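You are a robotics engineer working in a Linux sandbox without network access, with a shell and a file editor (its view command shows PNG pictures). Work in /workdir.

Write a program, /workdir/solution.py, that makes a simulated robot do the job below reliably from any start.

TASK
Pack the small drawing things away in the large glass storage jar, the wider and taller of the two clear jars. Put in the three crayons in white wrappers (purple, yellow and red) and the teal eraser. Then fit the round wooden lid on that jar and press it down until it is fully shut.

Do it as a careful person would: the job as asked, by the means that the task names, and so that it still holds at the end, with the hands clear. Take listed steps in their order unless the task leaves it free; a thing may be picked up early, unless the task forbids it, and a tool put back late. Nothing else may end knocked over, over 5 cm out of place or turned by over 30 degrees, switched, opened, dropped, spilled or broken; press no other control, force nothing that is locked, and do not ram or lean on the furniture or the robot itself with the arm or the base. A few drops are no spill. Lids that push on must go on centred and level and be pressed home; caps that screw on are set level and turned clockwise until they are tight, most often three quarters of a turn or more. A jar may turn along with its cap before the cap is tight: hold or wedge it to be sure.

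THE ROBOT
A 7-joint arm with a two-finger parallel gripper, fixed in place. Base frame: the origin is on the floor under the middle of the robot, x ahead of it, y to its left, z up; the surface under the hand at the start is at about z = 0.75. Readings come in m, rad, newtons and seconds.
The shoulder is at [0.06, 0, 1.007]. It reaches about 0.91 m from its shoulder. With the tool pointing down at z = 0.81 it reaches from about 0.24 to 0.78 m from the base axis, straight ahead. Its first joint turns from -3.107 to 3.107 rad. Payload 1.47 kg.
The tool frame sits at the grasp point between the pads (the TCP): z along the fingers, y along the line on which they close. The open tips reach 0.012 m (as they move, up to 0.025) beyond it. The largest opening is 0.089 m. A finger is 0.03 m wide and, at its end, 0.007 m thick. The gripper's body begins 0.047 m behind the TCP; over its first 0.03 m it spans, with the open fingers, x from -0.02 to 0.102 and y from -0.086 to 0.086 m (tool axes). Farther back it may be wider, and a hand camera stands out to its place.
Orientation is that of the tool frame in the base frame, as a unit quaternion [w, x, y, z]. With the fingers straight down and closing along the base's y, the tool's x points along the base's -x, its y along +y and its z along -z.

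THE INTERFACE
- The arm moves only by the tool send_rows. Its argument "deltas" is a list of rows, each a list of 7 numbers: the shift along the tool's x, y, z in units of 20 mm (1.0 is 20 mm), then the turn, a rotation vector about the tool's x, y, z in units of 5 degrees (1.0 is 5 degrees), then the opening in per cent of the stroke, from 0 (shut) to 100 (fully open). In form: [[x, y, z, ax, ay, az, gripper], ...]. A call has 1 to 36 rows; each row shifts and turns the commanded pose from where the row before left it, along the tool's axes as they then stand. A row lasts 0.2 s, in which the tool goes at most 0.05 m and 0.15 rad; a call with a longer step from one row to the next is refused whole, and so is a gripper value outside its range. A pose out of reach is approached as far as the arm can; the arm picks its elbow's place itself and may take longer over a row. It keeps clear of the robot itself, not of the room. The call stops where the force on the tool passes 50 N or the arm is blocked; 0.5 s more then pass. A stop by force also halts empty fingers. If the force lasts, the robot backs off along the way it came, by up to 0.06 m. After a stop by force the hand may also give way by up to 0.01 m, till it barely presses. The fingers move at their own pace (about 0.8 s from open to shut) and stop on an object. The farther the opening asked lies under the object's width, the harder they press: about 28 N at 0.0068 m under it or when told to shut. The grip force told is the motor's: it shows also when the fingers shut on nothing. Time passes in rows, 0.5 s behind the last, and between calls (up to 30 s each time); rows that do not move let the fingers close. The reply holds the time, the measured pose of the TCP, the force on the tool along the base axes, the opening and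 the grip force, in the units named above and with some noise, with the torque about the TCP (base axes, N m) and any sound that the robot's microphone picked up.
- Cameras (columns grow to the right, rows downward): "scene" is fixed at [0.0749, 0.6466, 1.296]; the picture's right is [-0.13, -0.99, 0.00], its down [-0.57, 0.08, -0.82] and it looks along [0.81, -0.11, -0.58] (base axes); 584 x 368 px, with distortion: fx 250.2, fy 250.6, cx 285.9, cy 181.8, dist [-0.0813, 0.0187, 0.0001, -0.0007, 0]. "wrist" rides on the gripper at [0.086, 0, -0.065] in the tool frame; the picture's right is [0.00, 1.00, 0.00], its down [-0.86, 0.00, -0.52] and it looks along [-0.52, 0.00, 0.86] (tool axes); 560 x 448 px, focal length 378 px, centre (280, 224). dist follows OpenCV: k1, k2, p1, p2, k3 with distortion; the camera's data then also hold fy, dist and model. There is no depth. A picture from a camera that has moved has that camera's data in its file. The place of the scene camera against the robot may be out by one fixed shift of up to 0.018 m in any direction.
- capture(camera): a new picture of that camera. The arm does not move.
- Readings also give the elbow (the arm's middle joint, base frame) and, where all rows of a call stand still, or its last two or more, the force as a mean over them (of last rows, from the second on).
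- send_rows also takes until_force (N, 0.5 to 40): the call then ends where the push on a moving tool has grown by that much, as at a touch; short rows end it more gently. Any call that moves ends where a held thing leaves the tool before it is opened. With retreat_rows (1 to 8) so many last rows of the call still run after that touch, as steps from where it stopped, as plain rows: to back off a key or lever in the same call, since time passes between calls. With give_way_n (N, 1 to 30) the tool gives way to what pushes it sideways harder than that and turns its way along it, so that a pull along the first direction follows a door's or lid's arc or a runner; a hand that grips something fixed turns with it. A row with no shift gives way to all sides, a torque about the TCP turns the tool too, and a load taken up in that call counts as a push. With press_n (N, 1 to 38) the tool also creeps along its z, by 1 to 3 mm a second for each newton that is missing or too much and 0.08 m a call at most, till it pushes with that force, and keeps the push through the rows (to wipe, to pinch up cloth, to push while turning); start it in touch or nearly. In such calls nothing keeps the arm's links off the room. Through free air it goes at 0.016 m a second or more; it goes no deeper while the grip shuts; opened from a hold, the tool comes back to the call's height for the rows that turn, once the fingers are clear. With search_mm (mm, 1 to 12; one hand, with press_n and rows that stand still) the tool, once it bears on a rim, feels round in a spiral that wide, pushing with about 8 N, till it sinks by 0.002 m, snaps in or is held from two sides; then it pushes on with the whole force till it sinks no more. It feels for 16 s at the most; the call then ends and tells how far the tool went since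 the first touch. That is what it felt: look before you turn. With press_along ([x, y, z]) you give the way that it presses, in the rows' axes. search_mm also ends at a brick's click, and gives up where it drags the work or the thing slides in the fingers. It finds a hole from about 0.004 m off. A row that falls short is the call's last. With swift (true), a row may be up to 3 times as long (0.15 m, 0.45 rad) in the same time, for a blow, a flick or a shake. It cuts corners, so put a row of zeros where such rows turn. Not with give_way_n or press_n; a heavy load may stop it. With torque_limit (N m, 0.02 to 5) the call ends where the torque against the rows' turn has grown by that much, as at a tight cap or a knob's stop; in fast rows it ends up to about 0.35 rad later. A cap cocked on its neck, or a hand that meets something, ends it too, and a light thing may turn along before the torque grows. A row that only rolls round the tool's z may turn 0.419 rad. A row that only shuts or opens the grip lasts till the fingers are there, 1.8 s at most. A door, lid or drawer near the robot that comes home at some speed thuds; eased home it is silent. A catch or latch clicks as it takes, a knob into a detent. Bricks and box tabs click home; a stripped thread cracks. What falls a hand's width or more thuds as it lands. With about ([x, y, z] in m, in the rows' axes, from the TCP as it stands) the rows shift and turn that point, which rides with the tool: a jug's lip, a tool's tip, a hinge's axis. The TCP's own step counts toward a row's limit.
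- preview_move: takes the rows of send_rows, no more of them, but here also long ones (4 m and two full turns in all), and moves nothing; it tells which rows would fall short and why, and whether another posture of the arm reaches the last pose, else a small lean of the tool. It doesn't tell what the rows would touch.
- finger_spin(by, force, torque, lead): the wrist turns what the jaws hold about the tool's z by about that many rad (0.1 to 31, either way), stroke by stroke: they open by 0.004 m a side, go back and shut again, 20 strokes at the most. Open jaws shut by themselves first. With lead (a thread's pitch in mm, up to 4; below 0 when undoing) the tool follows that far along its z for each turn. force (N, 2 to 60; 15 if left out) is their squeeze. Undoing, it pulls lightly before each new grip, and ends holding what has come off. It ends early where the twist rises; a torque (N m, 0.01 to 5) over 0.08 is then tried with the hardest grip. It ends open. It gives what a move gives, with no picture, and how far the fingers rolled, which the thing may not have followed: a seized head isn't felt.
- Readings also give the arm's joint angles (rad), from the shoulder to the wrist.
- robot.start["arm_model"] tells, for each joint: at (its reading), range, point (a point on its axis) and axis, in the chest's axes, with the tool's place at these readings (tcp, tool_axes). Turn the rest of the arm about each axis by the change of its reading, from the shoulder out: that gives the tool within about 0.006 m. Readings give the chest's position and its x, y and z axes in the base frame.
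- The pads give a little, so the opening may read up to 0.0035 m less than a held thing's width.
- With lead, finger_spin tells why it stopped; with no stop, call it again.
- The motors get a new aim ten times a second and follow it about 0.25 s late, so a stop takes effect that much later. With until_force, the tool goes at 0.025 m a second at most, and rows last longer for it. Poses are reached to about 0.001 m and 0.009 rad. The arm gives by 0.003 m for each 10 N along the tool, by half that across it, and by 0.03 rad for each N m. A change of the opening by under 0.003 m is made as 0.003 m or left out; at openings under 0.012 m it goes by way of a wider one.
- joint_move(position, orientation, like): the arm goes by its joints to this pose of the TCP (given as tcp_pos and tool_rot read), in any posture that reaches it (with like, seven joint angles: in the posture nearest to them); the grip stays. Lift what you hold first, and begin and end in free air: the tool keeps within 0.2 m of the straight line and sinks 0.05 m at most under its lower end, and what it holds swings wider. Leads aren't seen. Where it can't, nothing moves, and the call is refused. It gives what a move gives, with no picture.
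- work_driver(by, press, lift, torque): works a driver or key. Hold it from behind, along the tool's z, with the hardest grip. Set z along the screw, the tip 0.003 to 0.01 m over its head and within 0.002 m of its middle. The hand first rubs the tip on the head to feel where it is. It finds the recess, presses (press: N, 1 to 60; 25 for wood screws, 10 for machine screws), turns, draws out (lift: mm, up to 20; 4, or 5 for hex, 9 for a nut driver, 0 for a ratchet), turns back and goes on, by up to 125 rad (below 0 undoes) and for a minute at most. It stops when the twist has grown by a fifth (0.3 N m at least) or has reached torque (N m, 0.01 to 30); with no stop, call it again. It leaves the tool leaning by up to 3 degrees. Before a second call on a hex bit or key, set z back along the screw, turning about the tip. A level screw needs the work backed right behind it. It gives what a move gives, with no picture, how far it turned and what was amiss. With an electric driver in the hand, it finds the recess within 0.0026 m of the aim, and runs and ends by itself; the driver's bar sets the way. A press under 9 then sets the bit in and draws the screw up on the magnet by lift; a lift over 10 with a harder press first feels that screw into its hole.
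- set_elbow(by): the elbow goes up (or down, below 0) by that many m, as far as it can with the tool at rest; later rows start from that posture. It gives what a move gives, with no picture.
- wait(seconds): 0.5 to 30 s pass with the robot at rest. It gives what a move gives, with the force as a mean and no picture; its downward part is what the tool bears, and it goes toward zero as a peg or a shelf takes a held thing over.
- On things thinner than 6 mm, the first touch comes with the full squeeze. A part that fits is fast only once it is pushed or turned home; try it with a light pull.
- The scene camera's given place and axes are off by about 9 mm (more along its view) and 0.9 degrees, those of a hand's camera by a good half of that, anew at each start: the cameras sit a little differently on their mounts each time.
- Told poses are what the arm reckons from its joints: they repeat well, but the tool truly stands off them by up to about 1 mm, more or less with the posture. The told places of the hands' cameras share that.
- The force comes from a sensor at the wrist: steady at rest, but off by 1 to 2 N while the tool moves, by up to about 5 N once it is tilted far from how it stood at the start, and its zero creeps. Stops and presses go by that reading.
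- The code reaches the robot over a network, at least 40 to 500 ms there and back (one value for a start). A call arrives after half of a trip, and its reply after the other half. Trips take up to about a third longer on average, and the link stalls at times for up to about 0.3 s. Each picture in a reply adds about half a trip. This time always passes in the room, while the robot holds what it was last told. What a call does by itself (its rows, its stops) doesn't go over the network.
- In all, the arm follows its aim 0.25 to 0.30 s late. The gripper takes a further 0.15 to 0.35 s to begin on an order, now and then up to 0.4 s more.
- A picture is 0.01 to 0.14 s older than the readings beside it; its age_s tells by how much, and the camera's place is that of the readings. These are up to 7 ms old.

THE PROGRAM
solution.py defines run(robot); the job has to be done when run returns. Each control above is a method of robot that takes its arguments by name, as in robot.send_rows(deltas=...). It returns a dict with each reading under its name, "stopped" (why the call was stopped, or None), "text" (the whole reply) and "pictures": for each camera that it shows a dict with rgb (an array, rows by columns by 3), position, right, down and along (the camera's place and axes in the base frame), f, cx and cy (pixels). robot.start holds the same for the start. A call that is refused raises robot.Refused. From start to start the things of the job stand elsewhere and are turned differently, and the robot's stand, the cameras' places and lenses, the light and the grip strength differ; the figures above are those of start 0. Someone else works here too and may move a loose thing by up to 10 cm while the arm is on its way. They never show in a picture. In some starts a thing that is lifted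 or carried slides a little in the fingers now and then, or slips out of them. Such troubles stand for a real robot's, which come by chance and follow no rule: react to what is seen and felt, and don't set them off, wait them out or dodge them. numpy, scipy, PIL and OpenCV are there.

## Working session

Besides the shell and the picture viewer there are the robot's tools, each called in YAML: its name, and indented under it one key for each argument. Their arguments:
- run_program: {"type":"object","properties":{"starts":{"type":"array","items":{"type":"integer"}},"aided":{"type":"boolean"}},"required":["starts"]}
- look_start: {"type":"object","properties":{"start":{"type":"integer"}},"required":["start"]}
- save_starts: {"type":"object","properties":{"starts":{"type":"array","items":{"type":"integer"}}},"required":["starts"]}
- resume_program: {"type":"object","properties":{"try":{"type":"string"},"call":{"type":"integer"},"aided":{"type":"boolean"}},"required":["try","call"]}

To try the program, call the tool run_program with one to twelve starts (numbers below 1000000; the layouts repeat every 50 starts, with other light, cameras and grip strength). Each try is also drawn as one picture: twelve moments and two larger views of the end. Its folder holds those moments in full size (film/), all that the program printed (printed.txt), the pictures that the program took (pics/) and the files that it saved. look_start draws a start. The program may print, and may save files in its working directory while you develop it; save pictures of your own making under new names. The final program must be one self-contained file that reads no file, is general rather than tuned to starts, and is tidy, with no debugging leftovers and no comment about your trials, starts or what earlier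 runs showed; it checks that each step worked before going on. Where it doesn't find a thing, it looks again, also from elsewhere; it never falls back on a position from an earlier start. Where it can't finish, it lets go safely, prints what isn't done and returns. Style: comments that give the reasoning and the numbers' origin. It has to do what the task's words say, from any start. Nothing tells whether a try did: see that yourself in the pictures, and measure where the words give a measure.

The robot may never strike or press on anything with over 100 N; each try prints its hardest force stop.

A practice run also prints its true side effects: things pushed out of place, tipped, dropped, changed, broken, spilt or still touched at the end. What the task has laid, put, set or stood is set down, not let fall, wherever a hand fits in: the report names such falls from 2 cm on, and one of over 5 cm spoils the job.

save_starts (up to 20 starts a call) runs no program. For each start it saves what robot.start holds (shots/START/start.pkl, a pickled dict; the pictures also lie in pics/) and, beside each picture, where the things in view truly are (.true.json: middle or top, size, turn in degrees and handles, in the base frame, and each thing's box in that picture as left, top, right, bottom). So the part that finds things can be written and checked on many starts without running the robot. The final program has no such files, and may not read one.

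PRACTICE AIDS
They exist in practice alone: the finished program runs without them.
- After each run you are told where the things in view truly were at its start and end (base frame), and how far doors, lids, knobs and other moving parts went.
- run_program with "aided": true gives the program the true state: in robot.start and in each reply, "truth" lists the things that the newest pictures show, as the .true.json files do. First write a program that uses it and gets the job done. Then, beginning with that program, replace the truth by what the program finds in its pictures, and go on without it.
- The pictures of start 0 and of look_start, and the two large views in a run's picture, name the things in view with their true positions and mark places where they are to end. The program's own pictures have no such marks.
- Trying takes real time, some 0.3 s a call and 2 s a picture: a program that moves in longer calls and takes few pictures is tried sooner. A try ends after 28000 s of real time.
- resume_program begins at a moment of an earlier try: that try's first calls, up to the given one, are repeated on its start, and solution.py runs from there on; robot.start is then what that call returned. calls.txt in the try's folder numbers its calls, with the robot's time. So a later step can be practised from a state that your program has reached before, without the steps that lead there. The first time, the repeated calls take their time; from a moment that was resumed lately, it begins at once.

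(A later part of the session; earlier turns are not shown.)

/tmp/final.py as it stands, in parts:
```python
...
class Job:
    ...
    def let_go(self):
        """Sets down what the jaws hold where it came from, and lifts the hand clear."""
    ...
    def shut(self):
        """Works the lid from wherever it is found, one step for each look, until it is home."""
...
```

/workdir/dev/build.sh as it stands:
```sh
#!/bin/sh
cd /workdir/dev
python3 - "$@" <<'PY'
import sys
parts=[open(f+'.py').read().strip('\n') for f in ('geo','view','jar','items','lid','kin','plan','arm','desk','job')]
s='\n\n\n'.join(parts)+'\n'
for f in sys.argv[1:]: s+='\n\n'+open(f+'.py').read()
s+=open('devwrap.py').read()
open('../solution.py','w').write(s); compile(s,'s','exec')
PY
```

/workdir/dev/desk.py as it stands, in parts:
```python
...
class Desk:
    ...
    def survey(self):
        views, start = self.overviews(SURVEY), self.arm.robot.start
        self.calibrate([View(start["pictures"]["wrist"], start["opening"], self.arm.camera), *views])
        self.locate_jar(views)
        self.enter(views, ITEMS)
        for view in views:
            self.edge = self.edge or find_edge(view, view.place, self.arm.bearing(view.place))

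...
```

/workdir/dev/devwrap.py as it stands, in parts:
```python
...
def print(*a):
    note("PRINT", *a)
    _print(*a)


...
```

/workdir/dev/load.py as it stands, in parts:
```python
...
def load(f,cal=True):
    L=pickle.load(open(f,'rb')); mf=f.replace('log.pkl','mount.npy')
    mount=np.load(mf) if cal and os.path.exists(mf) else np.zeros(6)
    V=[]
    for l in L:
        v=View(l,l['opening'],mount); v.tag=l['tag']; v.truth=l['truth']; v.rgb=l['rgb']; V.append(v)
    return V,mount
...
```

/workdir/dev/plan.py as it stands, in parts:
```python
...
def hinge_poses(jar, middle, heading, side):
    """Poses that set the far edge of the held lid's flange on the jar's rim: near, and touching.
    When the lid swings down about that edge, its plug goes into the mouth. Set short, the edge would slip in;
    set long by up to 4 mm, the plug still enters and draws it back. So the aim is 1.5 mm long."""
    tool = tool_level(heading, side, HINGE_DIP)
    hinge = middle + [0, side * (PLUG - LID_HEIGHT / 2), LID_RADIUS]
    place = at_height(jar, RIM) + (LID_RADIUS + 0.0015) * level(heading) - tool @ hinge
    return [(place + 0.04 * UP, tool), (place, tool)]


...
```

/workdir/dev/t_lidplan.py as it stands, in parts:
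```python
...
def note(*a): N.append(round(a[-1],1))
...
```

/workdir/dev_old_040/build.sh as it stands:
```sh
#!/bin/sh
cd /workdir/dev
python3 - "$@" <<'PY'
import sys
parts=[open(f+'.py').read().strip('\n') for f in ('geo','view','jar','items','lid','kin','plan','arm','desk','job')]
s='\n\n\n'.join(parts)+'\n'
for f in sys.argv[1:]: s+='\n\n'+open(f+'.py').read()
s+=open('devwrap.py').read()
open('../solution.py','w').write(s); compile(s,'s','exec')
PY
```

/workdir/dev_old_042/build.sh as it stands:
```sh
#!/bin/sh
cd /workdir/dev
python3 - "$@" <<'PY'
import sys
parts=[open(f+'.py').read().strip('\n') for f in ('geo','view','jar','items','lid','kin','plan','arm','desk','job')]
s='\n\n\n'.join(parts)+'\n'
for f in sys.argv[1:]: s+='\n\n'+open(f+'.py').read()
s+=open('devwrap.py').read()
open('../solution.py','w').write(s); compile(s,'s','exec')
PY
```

View /workdir/runs/045_start107/film.png

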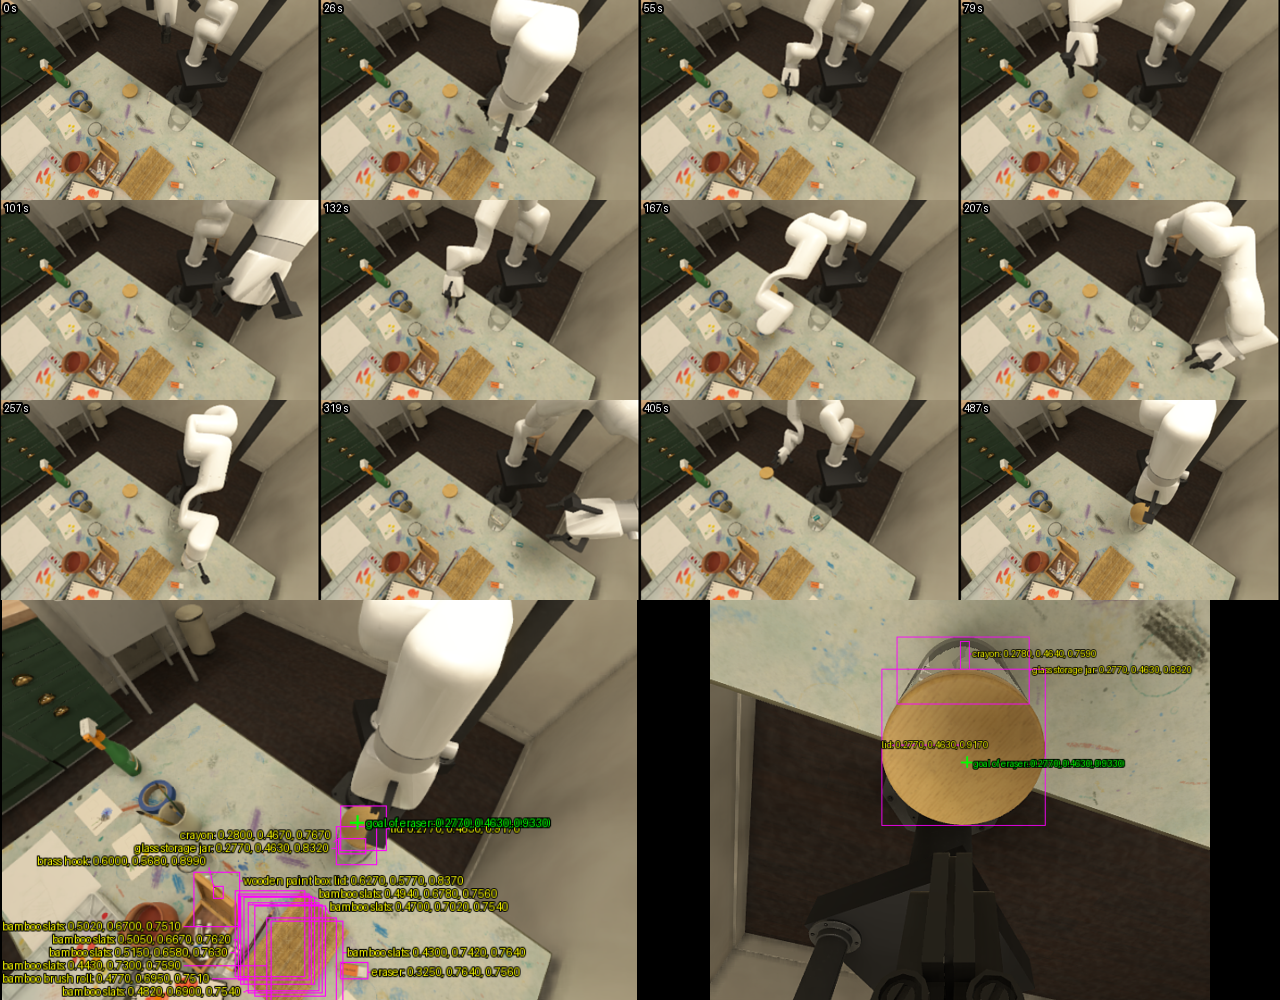

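```bash
cd /workdir; python3 dev/final.py; cp solution.py dev/final_v1.py; grep -n -i -E "note|debug|trial|start [0-9]|run [0-9]|open\(|pickle|truth" solution.py | head -20
```

```text
never used: []
attributes never read: []
undefined: []
1773 lines
262:    def misfit(trial, scale):
263:        camera.mount = trial * spread
265:        return np.r_[np.concatenate(gaps) / scale, 0.5 * trial]
268:    trial = camera.mount / spread
270:        trial = least_squares(misfit, trial, loss="cauchy", args=(scale,)).x
271:    camera.mount = trial * spread
1299:        """Notes where these views have the items and the lid on the table."""
```

run_program:
  starts: [109,110,111,112,113,114,115,116,117,118,119,120]

```text
start 109: the program ran to its end; ended at 344 s after 189 calls; force stops 0; side effects: none; picture: runs/046_start109/film.png
truly, at the start (base frame, m): crayon middle [0.122, 0.498, 0.754], turned -69.0 degrees; glass storage jar middle [0.262, 0.418, 0.832], turned -171.0 degrees; crayon middle [0.264, 0.626, 0.754], turned 122.0 degrees; crayon middle [0.042, 0.599, 0.754], turned -158.0 degrees; eraser middle [0.431, 0.404, 0.756], turned -60.0 degrees
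truly, at the end (base frame, m): crayon middle [0.263, 0.418, 0.759], turned -72.0 degrees; glass storage jar middle [0.263, 0.418, 0.832], turned -171.0 degrees; crayon middle [0.253, 0.424, 0.774], turned -126.0 degrees; eraser middle [0.274, 0.426, 0.771], turned -124.0 degrees; lid middle [0.263, 0.418, 0.917], turned -157.0 degrees; wooden paint box lid middle [0.591, 0.542, 0.837], turned to 112.0 degrees (shut 0.0, open 112.0); bamboo slats middle [0.479, 0.622, 0.763], turned to 100.2 degrees (shut 100.0, open 0.0); bamboo slats middle [0.47, 0.632, 0.762], turned to 47.8 degrees (shut 48.0, open 0.0); bamboo slats middle [0.459, 0.643, 0.756], turned to -8.8 degrees (shut -9.0, open 0.0); bamboo slats middle [0.447, 0.655, 0.754], turned to -17.0 degrees (shut -17.0, open 0.0); bamboo slats middle [0.467, 0.635, 0.751], turned to -0.0 degrees (shut 30.0, open 0.0); bamboo slats middle [0.435, 0.667, 0.754], turned to 0.0 degrees (shut 30.0, open 0.0); bamboo brush roll middle [0.442, 0.66, 0.751], turned 135.0 degrees; bamboo slats middle [0.407, 0.694, 0.759], turned to 33.7 degrees (shut 34.0, open 0.0); bamboo slats middle [0.419, 0.683, 0.754], turned to -33.7 degrees (shut -34.0, open 0.0); bamboo slats middle [0.395, 0.707, 0.764], turned to 2.3 degrees (shut 30.0, open 0.0)
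truly, parts that move: brass hook turns from 0 (shut) to 80 (open) degrees: 80 at the start, 80 to 80 on the way, 80 at the end; wooden paint box lid turns from 0 (shut) to 112 (open) degrees: 112 at the start, 112 to 112 on the way, 112 at the end; water mist bottle trigger turns from 0 (shut) to 20 (open) degrees: -0 at the start, -0 to -0 on the way, -0 at the end; bamboo slats turns from 100 (shut) to 0 (open) degrees: 100.2 at the start, 100.2 to 100.2 on the way, 100.2 at the end; bamboo slats turns from 48 (shut) to 0 (open) degrees: 47.8 at the start, 47.8 to 47.8 on the way, 47.8 at the end; bamboo slats turns from 58 (shut) to 0 (open) degrees: 57.9 at the start, 57.9 to 57.9 on the way, 57.9 at the end; bamboo slats turns from -9 (shut) to 0 (open) degrees: -8.8 at the start, -8.8 to -8.8 on the way, -8.8 at the end; bamboo slats turns from -17 (shut) to 0 (open) degrees: -17 at the start, -17 to -17 on the way, -17 at the end
yellow crayon: the fingers missed it; trying again
done: all four things are in the jar, and it is shut

start 110: the program ran to its end; ended at 419 s after 203 calls; force stops 0; side effects: none; picture: runs/046_start110/film.png
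truly, at the start (base frame, m): crayon middle [0.41, 0.352, 0.754], turned 108.0 degrees; glass storage jar middle [0.521, 0.511, 0.832], turned 63.0 degrees; crayon middle [0.393, 0.608, 0.754], turned -66.0 degrees; crayon middle [0.1, 0.61, 0.754], turned -40.0 degrees; eraser middle [0.206, 0.711, 0.756], turned -168.0 degrees
truly, at the end (base frame, m): glass storage jar middle [0.521, 0.511, 0.832], turned 63.0 degrees; crayon middle [0.534, 0.518, 0.786], turned 114.0 degrees; eraser middle [0.533, 0.499, 0.766], turned -119.0 degrees; lid middle [0.521, 0.511, 0.917], turned 177.0 degrees; wooden paint box lid middle [0.662, 0.612, 0.837], turned to 112.0 degrees (shut 0.0, open 112.0); blue paintbrush middle [0.765, 0.401, 0.852], turned -5.0 degrees; glass jar middle [0.732, 0.513, 0.802], turned 135.0 degrees; bamboo slats middle [0.55, 0.693, 0.763], turned to 100.2 degrees (shut 100.0, open 0.0); bamboo slats middle [0.552, 0.691, 0.756], turned to 57.9 degrees (shut 58.0, open 0.0); bamboo slats middle [0.541, 0.703, 0.762], turned to 47.8 degrees (shut 48.0, open 0.0); green paintbrush middle [0.795, 0.359, 0.851], turned -126.0 degrees; bamboo slats middle [0.538, 0.705, 0.751], turned to -0.0 degrees (shut 30.0, open 0.0); bamboo slats middle [0.529, 0.714, 0.756], turned to -8.8 degrees (shut -9.0, open 0.0); yellow paintbrush middle [0.815, 0.405, 0.852], turned 115.0 degrees; bamboo slats middle [0.517, 0.726, 0.754], turned to -17.0 degrees (shut -17.0, open 0.0); pencil middle [0.594, 0.706, 0.754], turned 142.0 degrees
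truly, parts that move: wooden paint box lid turns from 0 (shut) to 112 (open) degrees: 112 at the start, 112 to 112 on the way, 112 at the end; bamboo slats turns from 100 (shut) to 0 (open) degrees: 100.2 at the start, 100.2 to 100.2 on the way, 100.2 at the end; bamboo slats turns from 58 (shut) to 0 (open) degrees: 57.9 at the start, 57.9 to 57.9 on the way, 57.9 at the end; bamboo slats turns from 48 (shut) to 0 (open) degrees: 47.8 at the start, 47.8 to 47.8 on the way, 47.8 at the end; bamboo slats turns from 30 (shut) to 0 (open) degrees: -0 at the start, -0 to -0 on the way, -0 at the end; brass hook turns from 0 (shut) to 80 (open) degrees: 80 at the start, 80 to 80 on the way, 80 at the end; bamboo slats turns from -9 (shut) to 0 (open) degrees: -8.8 at the start, -8.8 to -8.8 on the way, -8.8 at the end; bamboo slats turns from -17 (shut) to 0 (open) degrees: -17 at the start, -17 to -17 on the way, -17 at the end
done: all four things are in the jar, and it is shut

start 111: the program ran to its end; ended at 363 s after 191 calls; force stops 0; side effects: none; picture: runs/046_start111/film.png
truly, at the start (base frame, m): crayon middle [0.318, 0.321, 0.754], turned -47.0 degrees; glass storage jar middle [0.52, 0.327, 0.832], turned -78.0 degrees; crayon middle [0.204, 0.542, 0.754], turned 96.0 degrees; crayon middle [0.238, 0.617, 0.754], turned -76.0 degrees; eraser middle [0.376, 0.444, 0.756], turned 113.0 degrees
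truly, at the end (base frame, m): crayon middle [0.522, 0.326, 0.759], turned -127.0 degrees; glass storage jar middle [0.52, 0.327, 0.832], turned -78.0 degrees; crayon middle [0.519, 0.326, 0.767], turned -32.0 degrees; crayon middle [0.519, 0.337, 0.771], turned -173.0 degrees; eraser middle [0.507, 0.316, 0.768], turned 149.0 degrees; lid middle [0.52, 0.327, 0.917], turned 176.0 degrees; bamboo slats middle [0.585, 0.587, 0.763], turned to 100.2 degrees (shut 100.0, open 0.0); bamboo slats middle [0.576, 0.596, 0.762], turned to 47.8 degrees (shut 48.0, open 0.0); bamboo slats middle [0.573, 0.599, 0.751], turned to -0.0 degrees (shut 30.0, open 0.0); bamboo slats middle [0.565, 0.608, 0.756], turned to -8.8 degrees (shut -9.0, open 0.0); bamboo slats middle [0.553, 0.62, 0.754], turned to -17.0 degrees (shut -17.0, open 0.0); bamboo brush roll middle [0.548, 0.624, 0.751], turned 135.0 degrees; bamboo slats middle [0.541, 0.632, 0.754], turned to 0.0 degrees (shut 30.0, open 0.0); bamboo slats middle [0.525, 0.647, 0.754], turned to -33.7 degrees (shut -34.0, open 0.0); bamboo slats middle [0.523, 0.65, 0.751], turned to -0.0 degrees (shut 30.0, open 0.0); bamboo slats middle [0.514, 0.659, 0.759], turned to 33.7 degrees (shut 34.0, open 0.0)
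truly, parts that move: wooden paint box lid turns from 0 (shut) to 112 (open) degrees: 112 at the start, 112 to 112 on the way, 112 at the end; brass hook turns from 0 (shut) to 80 (open) degrees: 80 at the start, 80 to 80 on the way, 80 at the end; bamboo slats turns from 100 (shut) to 0 (open) degrees: 100.2 at the start, 100.2 to 100.2 on the way, 100.2 at the end; bamboo slats turns from 58 (shut) to 0 (open) degrees: 57.9 at the start, 57.9 to 57.9 on the way, 57.9 at the end; bamboo slats turns from 48 (shut) to 0 (open) degrees: 47.8 at the start, 47.8 to 47.8 on the way, 47.8 at the end; bamboo slats turns from 30 (shut) to 0 (open) degrees: -0 at the start, -0 to -0 on the way, -0 at the end; bamboo slats turns from -9 (shut) to 0 (open) degrees: -8.8 at the start, -8.8 to -8.8 on the way, -8.8 at the end; bamboo slats turns from -17 (shut) to 0 (open) degrees: -17 at the start, -17 to -17 on the way, -17 at the end
purple crayon: the fingers missed it; trying again
done: all four things are in the jar, and it is shut

start 112: the program ran to its end; ended at 440 s after 257 calls; force stops 0; side effects: none; picture: runs/046_start112/film.png
truly, at the start (base frame, m): crayon middle [0.407, 0.516, 0.754], turned -97.0 degrees; glass storage jar middle [0.508, 0.328, 0.832], turned -170.0 degrees; crayon middle [0.25, 0.387, 0.754], turned -51.0 degrees; crayon middle [0.224, 0.609, 0.754], turned 76.0 degrees; eraser middle [0.469, 0.465, 0.756], turned 46.0 degrees
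truly, at the end (base frame, m): crayon middle [0.507, 0.33, 0.759], turned 35.0 degrees; glass storage jar middle [0.508, 0.328, 0.832], turned -170.0 degrees; crayon middle [0.512, 0.33, 0.766], turned 113.0 degrees; crayon middle [0.502, 0.324, 0.783], turned -58.0 degrees; eraser middle [0.505, 0.315, 0.771], turned 53.0 degrees; lid middle [0.508, 0.328, 0.917], turned 175.0 degrees; blue paintbrush middle [0.765, 0.331, 0.852], turned -5.0 degrees; green paintbrush middle [0.795, 0.288, 0.851], turned -126.0 degrees; brush pot middle [0.792, 0.318, 0.805], turned 135.0 degrees
truly, parts that move: wooden paint box lid turns from 0 (shut) to 112 (open) degrees: 112 at the start, 112 to 112 on the way, 112 at the end; brass hook turns from 0 (shut) to 80 (open) degrees: 80 at the start, 80 to 80 on the way, 80 at the end; bamboo slats turns from 100 (shut) to 0 (open) degrees: 100.2 at the start, 100.2 to 100.2 on the way, 100.2 at the end; bamboo slats turns from 58 (shut) to 0 (open) degrees: 57.9 at the start, 57.9 to 57.9 on the way, 57.9 at the end; bamboo slats turns from 48 (shut) to 0 (open) degrees: 47.8 at the start, 47.8 to 47.8 on the way, 47.8 at the end; bamboo slats turns from 30 (shut) to 0 (open) degrees: -0 at the start, -0 to -0 on the way, -0 at the end; bamboo slats turns from -9 (shut) to 0 (open) degrees: -8.8 at the start, -8.8 to -8.8 on the way, -8.8 at the end; bamboo slats turns from -17 (shut) to 0 (open) degrees: -17 at the start, -17 to -17 on the way, -17 at the end
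purple crayon: the fingers missed it; trying again
yellow crayon: it slipped out of the fingers; trying again
red crayon: it slipped out of the fingers; trying again
red crayon: it slipped out of the fingers; trying again
done: all four things are in the jar, and it is shut

start 113: the program ran to its end; ended at 323 s after 171 calls; force stops 0; side effects: none; picture: runs/046_start113/film.png
truly, at the start (base frame, m): crayon middle [0.153, 0.449, 0.754], turned 54.0 degrees; glass storage jar middle [0.515, 0.397, 0.832], turned 127.0 degrees; crayon middle [0.433, 0.25, 0.754], turned -23.0 degrees; crayon middle [0.349, 0.43, 0.754], turned 153.0 degrees; eraser middle [0.337, 0.309, 0.756], turned -136.0 degrees
truly, at the end (base frame, m): crayon middle [0.515, 0.396, 0.759], turned 155.0 degrees; glass storage jar middle [0.516, 0.397, 0.832], turned 127.0 degrees; crayon middle [0.522, 0.394, 0.767], turned 59.0 degrees; crayon middle [0.505, 0.392, 0.772], turned -67.0 degrees; eraser middle [0.505, 0.417, 0.774], turned 27.0 degrees; lid middle [0.515, 0.4, 0.917], turned 179.0 degrees; wooden paint box lid middle [0.627, 0.506, 0.837], turned to 112.0 degrees (shut 0.0, open 112.0); blue paintbrush middle [0.73, 0.295, 0.852], turned -5.0 degrees; glass jar middle [0.696, 0.407, 0.802], turned 135.0 degrees; green paintbrush middle [0.759, 0.253, 0.851], turned -126.0 degrees; yellow paintbrush middle [0.78, 0.299, 0.852], turned 115.0 degrees; bamboo slats middle [0.515, 0.587, 0.763], turned to 100.2 degrees (shut 100.0, open 0.0); bamboo slats middle [0.517, 0.585, 0.756], turned to 57.9 degrees (shut 58.0, open 0.0); bamboo slats middle [0.505, 0.596, 0.762], turned to 47.8 degrees (shut 48.0, open 0.0); bamboo slats middle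 [0.502, 0.599, 0.751], turned to -0.0 degrees (shut 30.0, open 0.0); bamboo slats middle [0.494, 0.608, 0.756], turned to -8.8 degrees (shut -9.0, open 0.0)
truly, parts that move: wooden paint box lid turns from 0 (shut) to 112 (open) degrees: 112 at the start, 112 to 112 on the way, 112 at the end; brass hook turns from 0 (shut) to 80 (open) degrees: 80 at the start, 80 to 80 on the way, 80 at the end; bamboo slats turns from 100 (shut) to 0 (open) degrees: 100.2 at the start, 100.2 to 100.2 on the way, 100.2 at the end; bamboo slats turns from 58 (shut) to 0 (open) degrees: 57.9 at the start, 57.9 to 57.9 on the way, 57.9 at the end; bamboo slats turns from 48 (shut) to 0 (open) degrees: 47.8 at the start, 47.8 to 47.8 on the way, 47.8 at the end; bamboo slats turns from 30 (shut) to 0 (open) degrees: -0 at the start, -0 to -0 on the way, -0 at the end; bamboo slats turns from -9 (shut) to 0 (open) degrees: -8.8 at the start, -8.8 to -8.8 on the way, -8.8 at the end; bamboo slats turns from -17 (shut) to 0 (open) degrees: -17 at the start, -17 to -17 on the way, -17 at the end
done: all four things are in the jar, and it is shut

start 114: the program ran to its end; ended at 354 s after 189 calls; force stops 0; side effects: none; picture: runs/046_start114/film.png
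truly, at the start (base frame, m): crayon middle [0.486, 0.486, 0.754], turned -23.0 degrees; glass storage jar middle [0.639, 0.305, 0.832], turned 67.0 degrees; crayon middle [0.246, 0.554, 0.754], turned -137.0 degrees; crayon middle [0.235, 0.423, 0.754], turned 11.0 degrees; eraser middle [0.429, 0.291, 0.756], turned 164.0 degrees
truly, at the end (base frame, m): crayon middle [0.64, 0.306, 0.759], turned -35.0 degrees; glass storage jar middle [0.639, 0.305, 0.832], turned 67.0 degrees; crayon middle [0.639, 0.297, 0.765], turned 1.0 degrees; crayon middle [0.633, 0.303, 0.773], turned -72.0 degrees; eraser middle [0.626, 0.297, 0.78], turned -162.0 degrees; lid middle [0.638, 0.307, 0.917], turned 170.0 degrees; blue paintbrush middle [0.765, 0.331, 0.852], turned -5.0 degrees; green paintbrush middle [0.795, 0.288, 0.851], turned -126.0 degrees; yellow paintbrush middle [0.815, 0.334, 0.852], turned 115.0 degrees; brush pot middle [0.792, 0.318, 0.805], turned 135.0 degrees; glass jar middle [0.732, 0.442, 0.802], turned 135.0 degrees; wooden paint box lid middle [0.662, 0.542, 0.837], turned to 112.0 degrees (shut 0.0, open 112.0); bamboo slats middle [0.55, 0.622, 0.763], turned to 100.2 degrees (shut 100.0, open 0.0)
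truly, parts that move: wooden paint box lid turns from 0 (shut) to 112 (open) degrees: 112 at the start, 112 to 112 on the way, 112 at the end; brass hook turns from 0 (shut) to 80 (open) degrees: 80 at the start, 80 to 80 on the way, 80 at the end; bamboo slats turns from 100 (shut) to 0 (open) degrees: 100.2 at the start, 100.2 to 100.2 on the way, 100.2 at the end; bamboo slats turns from 58 (shut) to 0 (open) degrees: 57.9 at the start, 57.9 to 57.9 on the way, 57.9 at the end; bamboo slats turns from 48 (shut) to 0 (open) degrees: 47.8 at the start, 47.8 to 47.8 on the way, 47.8 at the end; bamboo slats turns from -9 (shut) to 0 (open) degrees: -8.8 at the start, -8.8 to -8.8 on the way, -8.8 at the end; bamboo slats turns from -17 (shut) to 0 (open) degrees: -17 at the start, -17 to -17 on the way, -17 at the end; bamboo slats turns from 30 (shut) to 0 (open) degrees: 0 at the start, 0 to 0 on the way, 0 at the end
done: all four things are in the jar, and it is shut

start 115: the program ran to its end; ended at 344 s after 173 calls; force stops 0; side effects: none; picture: runs/046_start115/film.png
truly, at the start (base frame, m): crayon middle [0.431, 0.301, 0.754], turned -52.0 degrees; glass storage jar middle [0.504, 0.381, 0.832], turned 65.0 degrees; crayon middle [0.449, 0.524, 0.754], turned -172.0 degrees; eraser middle [0.245, 0.639, 0.756], turned 6.0 degrees
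truly, at the end (base frame, m): glass storage jar middle [0.504, 0.381, 0.832], turned 65.0 degrees; crayon middle [0.508, 0.373, 0.767], turned -152.0 degrees; crayon middle [0.509, 0.389, 0.773], turned -26.0 degrees; eraser middle [0.483, 0.384, 0.773], turned 83.0 degrees; lid middle [0.504, 0.381, 0.917], turned 169.0 degrees; blue paintbrush middle [0.73, 0.366, 0.852], turned -5.0 degrees; wooden paint box lid middle [0.627, 0.577, 0.837], turned to 112.0 degrees (shut 0.0, open 112.0); green paintbrush middle [0.759, 0.324, 0.851], turned -126.0 degrees; yellow paintbrush middle [0.78, 0.37, 0.852], turned 115.0 degrees; glass jar middle [0.697, 0.477, 0.802], turned 135.0 degrees; brush pot middle [0.757, 0.354, 0.805], turned 135.0 degrees; bamboo slats middle [0.515, 0.658, 0.763], turned to 100.2 degrees (shut 100.0, open 0.0); bamboo slats middle [0.505, 0.667, 0.762], turned to 47.8 degrees (shut 48.0, open 0.0); bamboo slats middle [0.502, 0.67, 0.751], turned to -0.0 degrees (shut 30.0, open 0.0); bamboo slats middle [0.494, 0.678, 0.756], turned to -8.8 degrees (shut -9.0, open 0.0); bamboo slats middle [0.482, 0.69, 0.754], turned to -17.0 degrees (shut -17.0, open 0.0)
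truly, parts that move: wooden paint box lid turns from 0 (shut) to 112 (open) degrees: 112 at the start, 112 to 112 on the way, 112 at the end; brass hook turns from 0 (shut) to 80 (open) degrees: 80 at the start, 80 to 80 on the way, 80 at the end; bamboo slats turns from 100 (shut) to 0 (open) degrees: 100.2 at the start, 100.2 to 100.2 on the way, 100.2 at the end; bamboo slats turns from 58 (shut) to 0 (open) degrees: 57.9 at the start, 57.9 to 57.9 on the way, 57.9 at the end; bamboo slats turns from 48 (shut) to 0 (open) degrees: 47.8 at the start, 47.8 to 47.8 on the way, 47.8 at the end; bamboo slats turns from 30 (shut) to 0 (open) degrees: -0 at the start, -0 to -0 on the way, -0 at the end; bamboo slats turns from -9 (shut) to 0 (open) degrees: -8.8 at the start, -8.8 to -8.8 on the way, -8.8 at the end; bamboo slats turns from -17 (shut) to 0 (open) degrees: -17 at the start, -17 to -17 on the way, -17 at the end
done: all four things are in the jar, and it is shut

start 116: the program ran to its end; ended at 360 s after 175 calls; force stops 0; side effects: none; picture: runs/046_start116/film.png
truly, at the start (base frame, m): crayon middle [0.457, 0.382, 0.754], turned 83.0 degrees; glass storage jar middle [0.567, 0.349, 0.832], turned 49.0 degrees; crayon middle [0.361, 0.359, 0.754], turned -24.0 degrees; crayon middle [0.215, 0.645, 0.754], turned -7.0 degrees; eraser middle [0.214, 0.465, 0.756], turned -71.0 degrees
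truly, at the end (base frame, m): crayon middle [0.566, 0.352, 0.759], turned 47.0 degrees; glass storage jar middle [0.567, 0.35, 0.832], turned 49.0 degrees; crayon middle [0.565, 0.342, 0.768], turned -15.0 degrees; eraser middle [0.554, 0.349, 0.776], turned -140.0 degrees; lid middle [0.567, 0.35, 0.917], turned 173.0 degrees; wooden paint box lid middle [0.697, 0.506, 0.837], turned to 112.0 degrees (shut 0.0, open 112.0); glass jar middle [0.767, 0.407, 0.802], turned 135.0 degrees; yellow paintbrush middle [0.851, 0.299, 0.852], turned 115.0 degrees; brush pot middle [0.827, 0.283, 0.805], turned 135.0 degrees; bamboo slats middle [0.585, 0.587, 0.763], turned to 100.2 degrees (shut 100.0, open 0.0); bamboo slats middle [0.588, 0.585, 0.756], turned to 57.9 degrees (shut 58.0, open 0.0); bamboo slats middle [0.576, 0.596, 0.762], turned to 47.8 degrees (shut 48.0, open 0.0); bamboo slats middle [0.573, 0.599, 0.751], turned to -0.0 degrees (shut 30.0, open 0.0); bamboo slats middle [0.565, 0.608, 0.756], turned to -8.8 degrees (shut -9.0, open 0.0); bamboo slats middle [0.553, 0.62, 0.754], turned to -17.0 degrees (shut -17.0, open 0.0); bamboo brush roll middle [0.548, 0.624, 0.751], turned 135.0 degrees
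truly, parts that move: wooden paint box lid turns from 0 (shut) to 112 (open) degrees: 112 at the start, 112 to 112 on the way, 112 at the end; brass hook turns from 0 (shut) to 80 (open) degrees: 80 at the start, 80 to 80 on the way, 80 at the end; bamboo slats turns from 100 (shut) to 0 (open) degrees: 100.2 at the start, 100.2 to 100.2 on the way, 100.2 at the end; bamboo slats turns from 58 (shut) to 0 (open) degrees: 57.9 at the start, 57.9 to 57.9 on the way, 57.9 at the end; bamboo slats turns from 48 (shut) to 0 (open) degrees: 47.8 at the start, 47.8 to 47.8 on the way, 47.8 at the end; bamboo slats turns from 30 (shut) to 0 (open) degrees: -0 at the start, -0 to -0 on the way, -0 at the end; bamboo slats turns from -9 (shut) to 0 (open) degrees: -8.8 at the start, -8.8 to -8.8 on the way, -8.8 at the end; bamboo slats turns from -17 (shut) to 0 (open) degrees: -17 at the start, -17 to -17 on the way, -17 at the end
done: all four things are in the jar, and it is shut

start 117: the program ran to its end; ended at 414 s after 189 calls; force stops 0; side effects: none; picture: runs/046_start117/film.png
truly, at the start (base frame, m): crayon middle [0.38, 0.371, 0.754], turned 158.0 degrees; glass storage jar middle [0.584, 0.369, 0.832], turned 113.0 degrees; crayon middle [0.325, 0.619, 0.754], turned -101.0 degrees; crayon middle [0.332, 0.332, 0.754], turned -43.0 degrees; eraser middle [0.365, 0.539, 0.756], turned 94.0 degrees
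truly, at the end (base frame, m): glass storage jar middle [0.584, 0.369, 0.832], turned 113.0 degrees; crayon middle [0.578, 0.374, 0.766], turned -132.0 degrees; crayon middle [0.591, 0.371, 0.769], turned 109.0 degrees; eraser middle [0.583, 0.355, 0.773], turned 45.0 degrees; lid middle [0.584, 0.372, 0.917], turned 165.0 degrees; blue paintbrush middle [0.73, 0.366, 0.852], turned -5.0 degrees; green paintbrush middle [0.759, 0.324, 0.851], turned -126.0 degrees; yellow paintbrush middle [0.78, 0.37, 0.852], turned 115.0 degrees; wooden paint box lid middle [0.627, 0.577, 0.837], turned to 112.0 degrees (shut 0.0, open 112.0); glass jar middle [0.697, 0.477, 0.802], turned 135.0 degrees; brush pot middle [0.757, 0.354, 0.805], turned 135.0 degrees; bamboo slats middle [0.515, 0.658, 0.763], turned to 100.2 degrees (shut 100.0, open 0.0); bamboo slats middle [0.517, 0.655, 0.756], turned to 57.9 degrees (shut 58.0, open 0.0); wooden paint box middle [0.69, 0.655, 0.765], turned 141.0 degrees; cobalt blue paint tube middle [0.7, 0.66, 0.765], turned -176.0 degrees; mauve paint tube middle [0.677, 0.67, 0.767], turned 174.0 degrees
truly, parts that move: wooden paint box lid turns from 0 (shut) to 112 (open) degrees: 112 at the start, 112 to 112 on the way, 112 at the end; brass hook turns from 0 (shut) to 80 (open) degrees: 80 at the start, 80 to 80 on the way, 80 at the end; water mist bottle trigger turns from 0 (shut) to 20 (open) degrees: -0 at the start, -0 to -0 on the way, -0 at the end; bamboo slats turns from 100 (shut) to 0 (open) degrees: 100.2 at the start, 100.2 to 100.2 on the way, 100.2 at the end; bamboo slats turns from 58 (shut) to 0 (open) degrees: 57.9 at the start, 57.9 to 57.9 on the way, 57.9 at the end; bamboo slats turns from 48 (shut) to 0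 (open) degrees: 47.8 at the start, 47.8 to 47.8 on the way, 47.8 at the end; bamboo slats turns from 30 (shut) to 0 (open) degrees: -0 at the start, -0 to -0 on the way, -0 at the end; bamboo slats turns from -9 (shut) to 0 (open) degrees: -8.8 at the start, -8.8 to -8.8 on the way, -8.8 at the end
done: all four things are in the jar, and it is shut

start 118: the program ran to its end; ended at 381 s after 211 calls; force stops 0; side effects: none; picture: runs/046_start118/film.png
truly, at the start (base frame, m): crayon middle [0.467, 0.466, 0.754], turned 128.0 degrees; glass storage jar middle [0.467, 0.245, 0.832], turned 17.0 degrees; crayon middle [0.535, 0.361, 0.754], turned 70.0 degrees; crayon middle [0.3, 0.402, 0.754], turned 31.0 degrees; eraser middle [0.598, 0.316, 0.756], turned 50.0 degrees
truly, at the end (base frame, m): crayon middle [0.468, 0.242, 0.759], turned -154.0 degrees; glass storage jar middle [0.467, 0.245, 0.832], turned 17.0 degrees; crayon middle [0.452, 0.228, 0.783], turned 141.0 degrees; crayon middle [0.458, 0.246, 0.765], turned 82.0 degrees; eraser middle [0.472, 0.257, 0.77], turned -133.0 degrees; lid middle [0.467, 0.245, 0.917], turned 171.0 degrees; blue paintbrush middle [0.801, 0.295, 0.852], turned -5.0 degrees; wooden paint box lid middle [0.697, 0.506, 0.837], turned to 112.0 degrees (shut 0.0, open 112.0); green paintbrush middle [0.83, 0.253, 0.851], turned -126.0 degrees; glass jar middle [0.767, 0.407, 0.802], turned 135.0 degrees; yellow paintbrush middle [0.851, 0.299, 0.852], turned 115.0 degrees; brush pot middle [0.827, 0.283, 0.805], turned 135.0 degrees
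truly, parts that move: wooden paint box lid turns from 0 (shut) to 112 (open) degrees: 112 at the start, 112 to 112 on the way, 112 at the end; brass hook turns from 0 (shut) to 80 (open) degrees: 80 at the start, 80 to 80 on the way, 80 at the end; bamboo slats turns from 100 (shut) to 0 (open) degrees: 100.2 at the start, 100.2 to 100.2 on the way, 100.2 at the end; bamboo slats turns from 58 (shut) to 0 (open) degrees: 57.9 at the start, 57.9 to 57.9 on the way, 57.9 at the end; bamboo slats turns from 48 (shut) to 0 (open) degrees: 47.8 at the start, 47.8 to 47.8 on the way, 47.8 at the end; bamboo slats turns from 30 (shut) to 0 (open) degrees: -0 at the start, -0 to -0 on the way, -0 at the end; bamboo slats turns from -9 (shut) to 0 (open) degrees: -8.8 at the start, -8.8 to -8.8 on the way, -8.8 at the end; bamboo slats turns from -17 (shut) to 0 (open) degrees: -17 at the start, -17 to -17 on the way, -17 at the end
red crayon: it slipped out of the fingers; trying again
done: all four things are in the jar, and it is shut

start 119: the program ran to its end; ended at 466 s after 248 calls; force stops 0; side effects: none; picture: runs/046_start119/film.png
truly, at the start (base frame, m): crayon middle [0.534, 0.361, 0.754], turned -57.0 degrees; glass storage jar middle [0.404, 0.281, 0.832], turned -27.0 degrees; crayon middle [0.134, 0.559, 0.754], turned 76.0 degrees; crayon middle [0.308, 0.445, 0.754], turned -3.0 degrees; eraser middle [0.301, 0.677, 0.756], turned 119.0 degrees
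truly, at the end (base frame, m): crayon middle [0.406, 0.281, 0.759], turned 55.0 degrees; glass storage jar middle [0.405, 0.282, 0.832], turned -27.0 degrees; crayon middle [0.398, 0.285, 0.763], turned 66.0 degrees; crayon middle [0.411, 0.288, 0.767], turned -40.0 degrees; eraser middle [0.418, 0.283, 0.775], turned 176.0 degrees; lid middle [0.405, 0.282, 0.917], turned 170.0 degrees; blue paintbrush middle [0.73, 0.366, 0.852], turned -5.0 degrees; green paintbrush middle [0.759, 0.324, 0.851], turned -126.0 degrees; wooden paint box lid middle [0.627, 0.577, 0.837], turned to 112.0 degrees (shut 0.0, open 112.0); yellow paintbrush middle [0.78, 0.37, 0.852], turned 115.0 degrees; glass jar middle [0.697, 0.477, 0.802], turned 135.0 degrees; brush pot middle [0.757, 0.354, 0.805], turned 135.0 degrees
truly, parts that move: wooden paint box lid turns from 0 (shut) to 112 (open) degrees: 112 at the start, 112 to 112 on the way, 112 at the end; brass hook turns from 0 (shut) to 80 (open) degrees: 80 at the start, 80 to 80 on the way, 80 at the end; bamboo slats turns from 100 (shut) to 0 (open) degrees: 100.2 at the start, 100.2 to 100.2 on the way, 100.2 at the end; bamboo slats turns from 100 (shut) to 0 (open) degrees: 100.2 at the start, 100.2 to 100.2 on the way, 100.2 at the end; bamboo slats turns from 58 (shut) to 0 (open) degrees: 57.9 at the start, 57.9 to 57.9 on the way, 57.9 at the end; bamboo slats turns from 48 (shut) to 0 (open) degrees: 47.8 at the start, 47.8 to 47.8 on the way, 47.8 at the end; bamboo slats turns from -9 (shut) to 0 (open) degrees: -8.8 at the start, -8.8 to -8.8 on the way, -8.8 at the end; bamboo slats turns from 62 (shut) to 0 (open) degrees: 62.3 at the start, 62.3 to 62.3 on the way, 62.3 at the end
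purple crayon: the fingers missed it; trying again
yellow crayon: it slipped out of the fingers; trying again
done: all four things are in the jar, and it is shut

start 120: the program ran to its end; ended at 475 s after 268 calls; force stops 0; side effects: none; picture: runs/046_start120/film.png
truly, at the start (base frame, m): crayon middle [0.393, 0.365, 0.754], turned 131.0 degrees; glass storage jar middle [0.53, 0.426, 0.832], turned -79.0 degrees; crayon middle [0.354, 0.583, 0.754], turned 31.0 degrees; crayon middle [0.189, 0.474, 0.754], turned 131.0 degrees; eraser middle [0.245, 0.548, 0.756], turned 93.0 degrees
truly, at the end (base frame, m): crayon middle [0.533, 0.422, 0.762], turned 40.0 degrees; glass storage jar middle [0.53, 0.426, 0.832], turned -79.0 degrees; crayon middle [0.526, 0.431, 0.763], turned -142.0 degrees; eraser middle [0.522, 0.415, 0.777], turned 26.0 degrees; lid middle [0.53, 0.426, 0.917], turned 179.0 degrees; wooden paint box lid middle [0.662, 0.542, 0.837], turned to 112.0 degrees (shut 0.0, open 112.0); blue paintbrush middle [0.765, 0.331, 0.852], turned -5.0 degrees; glass jar middle [0.732, 0.442, 0.802], turned 135.0 degrees; bamboo slats middle [0.55, 0.622, 0.763], turned to 100.2 degrees (shut 100.0, open 0.0); bamboo slats middle [0.552, 0.62, 0.756], turned to 57.9 degrees (shut 58.0, open 0.0); bamboo slats middle [0.541, 0.632, 0.762], turned to 47.8 degrees (shut 48.0, open 0.0); yellow paintbrush middle [0.815, 0.334, 0.852], turned 115.0 degrees; bamboo slats middle [0.538, 0.635, 0.751], turned to -0.0 degrees (shut 30.0, open 0.0); bamboo slats middle [0.529, 0.643, 0.756], turned to -8.8 degrees (shut -9.0, open 0.0); bamboo slats middle [0.517, 0.655, 0.754], turned to -17.0 degrees (shut -17.0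, open 0.0); bamboo brush roll middle [0.513, 0.66, 0.751], turned 135.0 degrees
truly, parts that move: wooden paint box lid turns from 0 (shut) to 112 (open) degrees: 112 at the start, 112 to 112 on the way, 112 at the end; brass hook turns from 0 (shut) to 80 (open) degrees: 80 at the start, 80 to 80 on the way, 80 at the end; bamboo slats turns from 100 (shut) to 0 (open) degrees: 100.2 at the start, 100.2 to 100.2 on the way, 100.2 at the end; bamboo slats turns from 58 (shut) to 0 (open) degrees: 57.9 at the start, 57.9 to 57.9 on the way, 57.9 at the end; bamboo slats turns from 48 (shut) to 0 (open) degrees: 47.8 at the start, 47.8 to 47.8 on the way, 47.8 at the end; bamboo slats turns from 30 (shut) to 0 (open) degrees: -0 at the start, -0 to -0 on the way, -0 at the end; bamboo slats turns from -9 (shut) to 0 (open) degrees: -8.8 at the start, -8.8 to -8.8 on the way, -8.8 at the end; bamboo slats turns from -17 (shut) to 0 (open) degrees: -17 at the start, -17 to -17 on the way, -17 at the end
purple crayon: it slipped out of the fingers; trying again
purple crayon: it slipped out of the fingers; trying again
teal eraser: it slipped out of the fingers; trying again
teal eraser: it slipped out of the fingers; trying again
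done: all four things are in the jar, and it is shut
```

```bash
cd /workdir; cat > dev/offs.py <<'EOF'
import pickle,glob,sys,re,numpy as np
np.set_printoptions(suppress=True,precision=1,linewidth=200)
for d in sorted(sum((glob.glob('/workdir/runs/'+p+'*') for p in sys.argv[1:]),[])):
    try: L=pickle.load(open(d+'/log.pkl','rb'))
    except Exception: continue
    def tr(r):
        T={t['name']:np.array(t['centre']) for t in r.get('truth',[])}
        if 'lid' in T and 'glass storage jar' in T: return T['lid'],T['glass storage jar']
    last=next((tr(r) for n,kw,r in L[::-1] if tr(r)),None)
    snap=[(i,kw.get('press_n'),kw.get('until_force')) for i,(n,kw,r) in enumerate(L) if 'snap' in r.get('text','')]
    N=open(d+'/notes.txt').read()
    m=re.findall(r'\[(\d+)\] lid on jar \[([^\]]*)\]',N); j=re.findall(r'\] jar \[[^\]]*\] \[([^\]]*)\]',N)
    if not(last and m and snap): continue
    t0=tr(L[int(m[0][0])-1][2]); je=np.array(j[-1].split(),float)
    print(d[14:].ljust(13),'final %.1f'%(1000*np.hypot(*(last[0]-last[1])[:2])),'seen',1000*np.array(m[0][1].split(),float)[:2],'true',t0 and 1000*(t0[0]-t0[1])[:2],'jarerr',1000*(je-last[1])[:2],snap[0][1:])
EOF
python3 dev/offs.py 039 040 041 042 045 | sort -k3 -n -r | head -24;  python3 dev/offs.py 039 040 041 042 045 | wc -l
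```

```text
039_start24   final 0.0 seen [ 0.1 -8.2] true [ 0. -9.] jarerr [0.7 0.7] (12, None)
1Traceback (most recent call last):
  File "/workdir/dev/offs.py", line 14, in <module>
    t0=tr(L[int(m[0][0])-1][2]); je=np.array(j[-1].split(),float)
                                             ~^^^^
IndexError: list index out of range
Traceback (most recent call last):
  File "/workdir/dev/offs.py", line 14, in <module>
    t0=tr(L[int(m[0][0])-1][2]); je=np.array(j[-1].split(),float)
                                             ~^^^^
IndexError: list index out of range
```

```bash
cd /workdir; sed -i 's/if not(last and m and snap)/if not(last and m and snap and j)/' dev/offs.py; python3 dev/offs.py 03 04 > /tmp/offs.txt; wc -l /tmp/offs.txt; sort -k3 -n -r /tmp/offs.txt | head -22; awk '{print int($3+0.5)}' /tmp/offs.txt | sort -n | uniq -c
```

```text
37 /tmp/offs.txt
041_start50   final 2.8 seen [2.2 2.3] true [2. 2.] jarerr [-0.1  1.3] (None, 2)
041_start65   final 2.2 seen [-1.1  2.3] true [-1.  3.] jarerr [0.  0.1] (4, None)
041_start18   final 2.0 seen [-0.1  2.4] true [0. 3.] jarerr [ 0.7 -0.8] (4, None)
037_start24   final 1.0 seen [-1.9  2.9] true [-2.  2.] jarerr [0.6 0.3] (None, 2)
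045_start138  final 0.0 seen [-0.4  2.3] true [0. 2.] jarerr [-0.2  0.8] (20, None)
045_start108  final 0.0 seen [-0.   3.6] true [-1.  3.] jarerr [-1.2  0.2] (20, None)
045_start107  final 0.0 seen [-2.1  1.4] true [-1.  2.] jarerr [-1.2  0.3] (20, None)
045_start106  final 0.0 seen [0.  0.7] true [0. 1.] jarerr [-1.   1.2] (12, None)
045_start105  final 0.0 seen [0.1 2.1] true [0. 2.] jarerr [-0.9 -0.2] (20, None)
045_start104  final 0.0 seen [-1.4  1.7] true [-1.  2.] jarerr [-0.3  0. ] (12, None)
045_start103  final 0.0 seen [-0.8  1.5] true [-1.  2.] jarerr [-0.5 -0.1] (12, None)
045_start102  final 0.0 seen [-0.2  1.8] true [-1.  2.] jarerr [-0.9 -0.8] (12, None)
045_start101  final 0.0 seen [-1.   2.1] true [0. 2.] jarerr [ 1.3 -0.1] (12, None)
045_start100  final 0.0 seen [1.  2.8] true [1. 3.] jarerr [0.2 0.9] (12, None)
044_start9    final 0.0 seen [-1.5  1.8] true [-2.  2.] jarerr [-1.5  1. ] (12, None)
044_start8    final 0.0 seen [-1.2  2.7] true [-1.  3.] jarerr [-1.1  0.5] (20, None)
044_start7    final 0.0 seen [-1.9  2.1] true [-2.  2.] jarerr [-0.7 -0.3] (20, None)
043_start7    final 0.0 seen [-2.5  1.6] true [-1.  2.] jarerr [-1.6 -1. ] (20, None)
043_start4    final 0.0 seen [1.8 3.4] true [0. 0.] jarerr [ 0.9 -1.9] (12, None)
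043_start3    final 0.0 seen [ 1.7 -2.1] true [ 2. -6.] jarerr [0.6 0.2] (12, None)
043_start2    final 0.0 seen [-1.4  4.7] true [0. 2.] jarerr [-0.4  2.6] (20, None)
043_start1    final 0.0 seen [1.5 1.9] true [0. 0.] jarerr [-0.1  0. ] (20, None)
     33 0
      1 1
      2 2
      1 3
```

```bash
cd /workdir; sed -i 's/(LID_RADIUS + 0.0015) \* level(heading) - tool @ hinge/(LID_RADIUS + 0.0003) * level(heading) - tool @ hinge/' dev/plan.py; grep -n "LID_RADIUS + 0.0003" dev/plan.py; cat > dev/x11.py <<'EOF'
def run(robot):
    job = Job(robot)
    job.desk.survey()
    job.outside = []
    job.shut()
    job.let_go()
    note(job.is_shut)
EOF
dev/build.sh x11
```

```text
346:    place = at_height(jar, RIM) + (LID_RADIUS + 0.0003) * level(heading) - tool @ hinge
```

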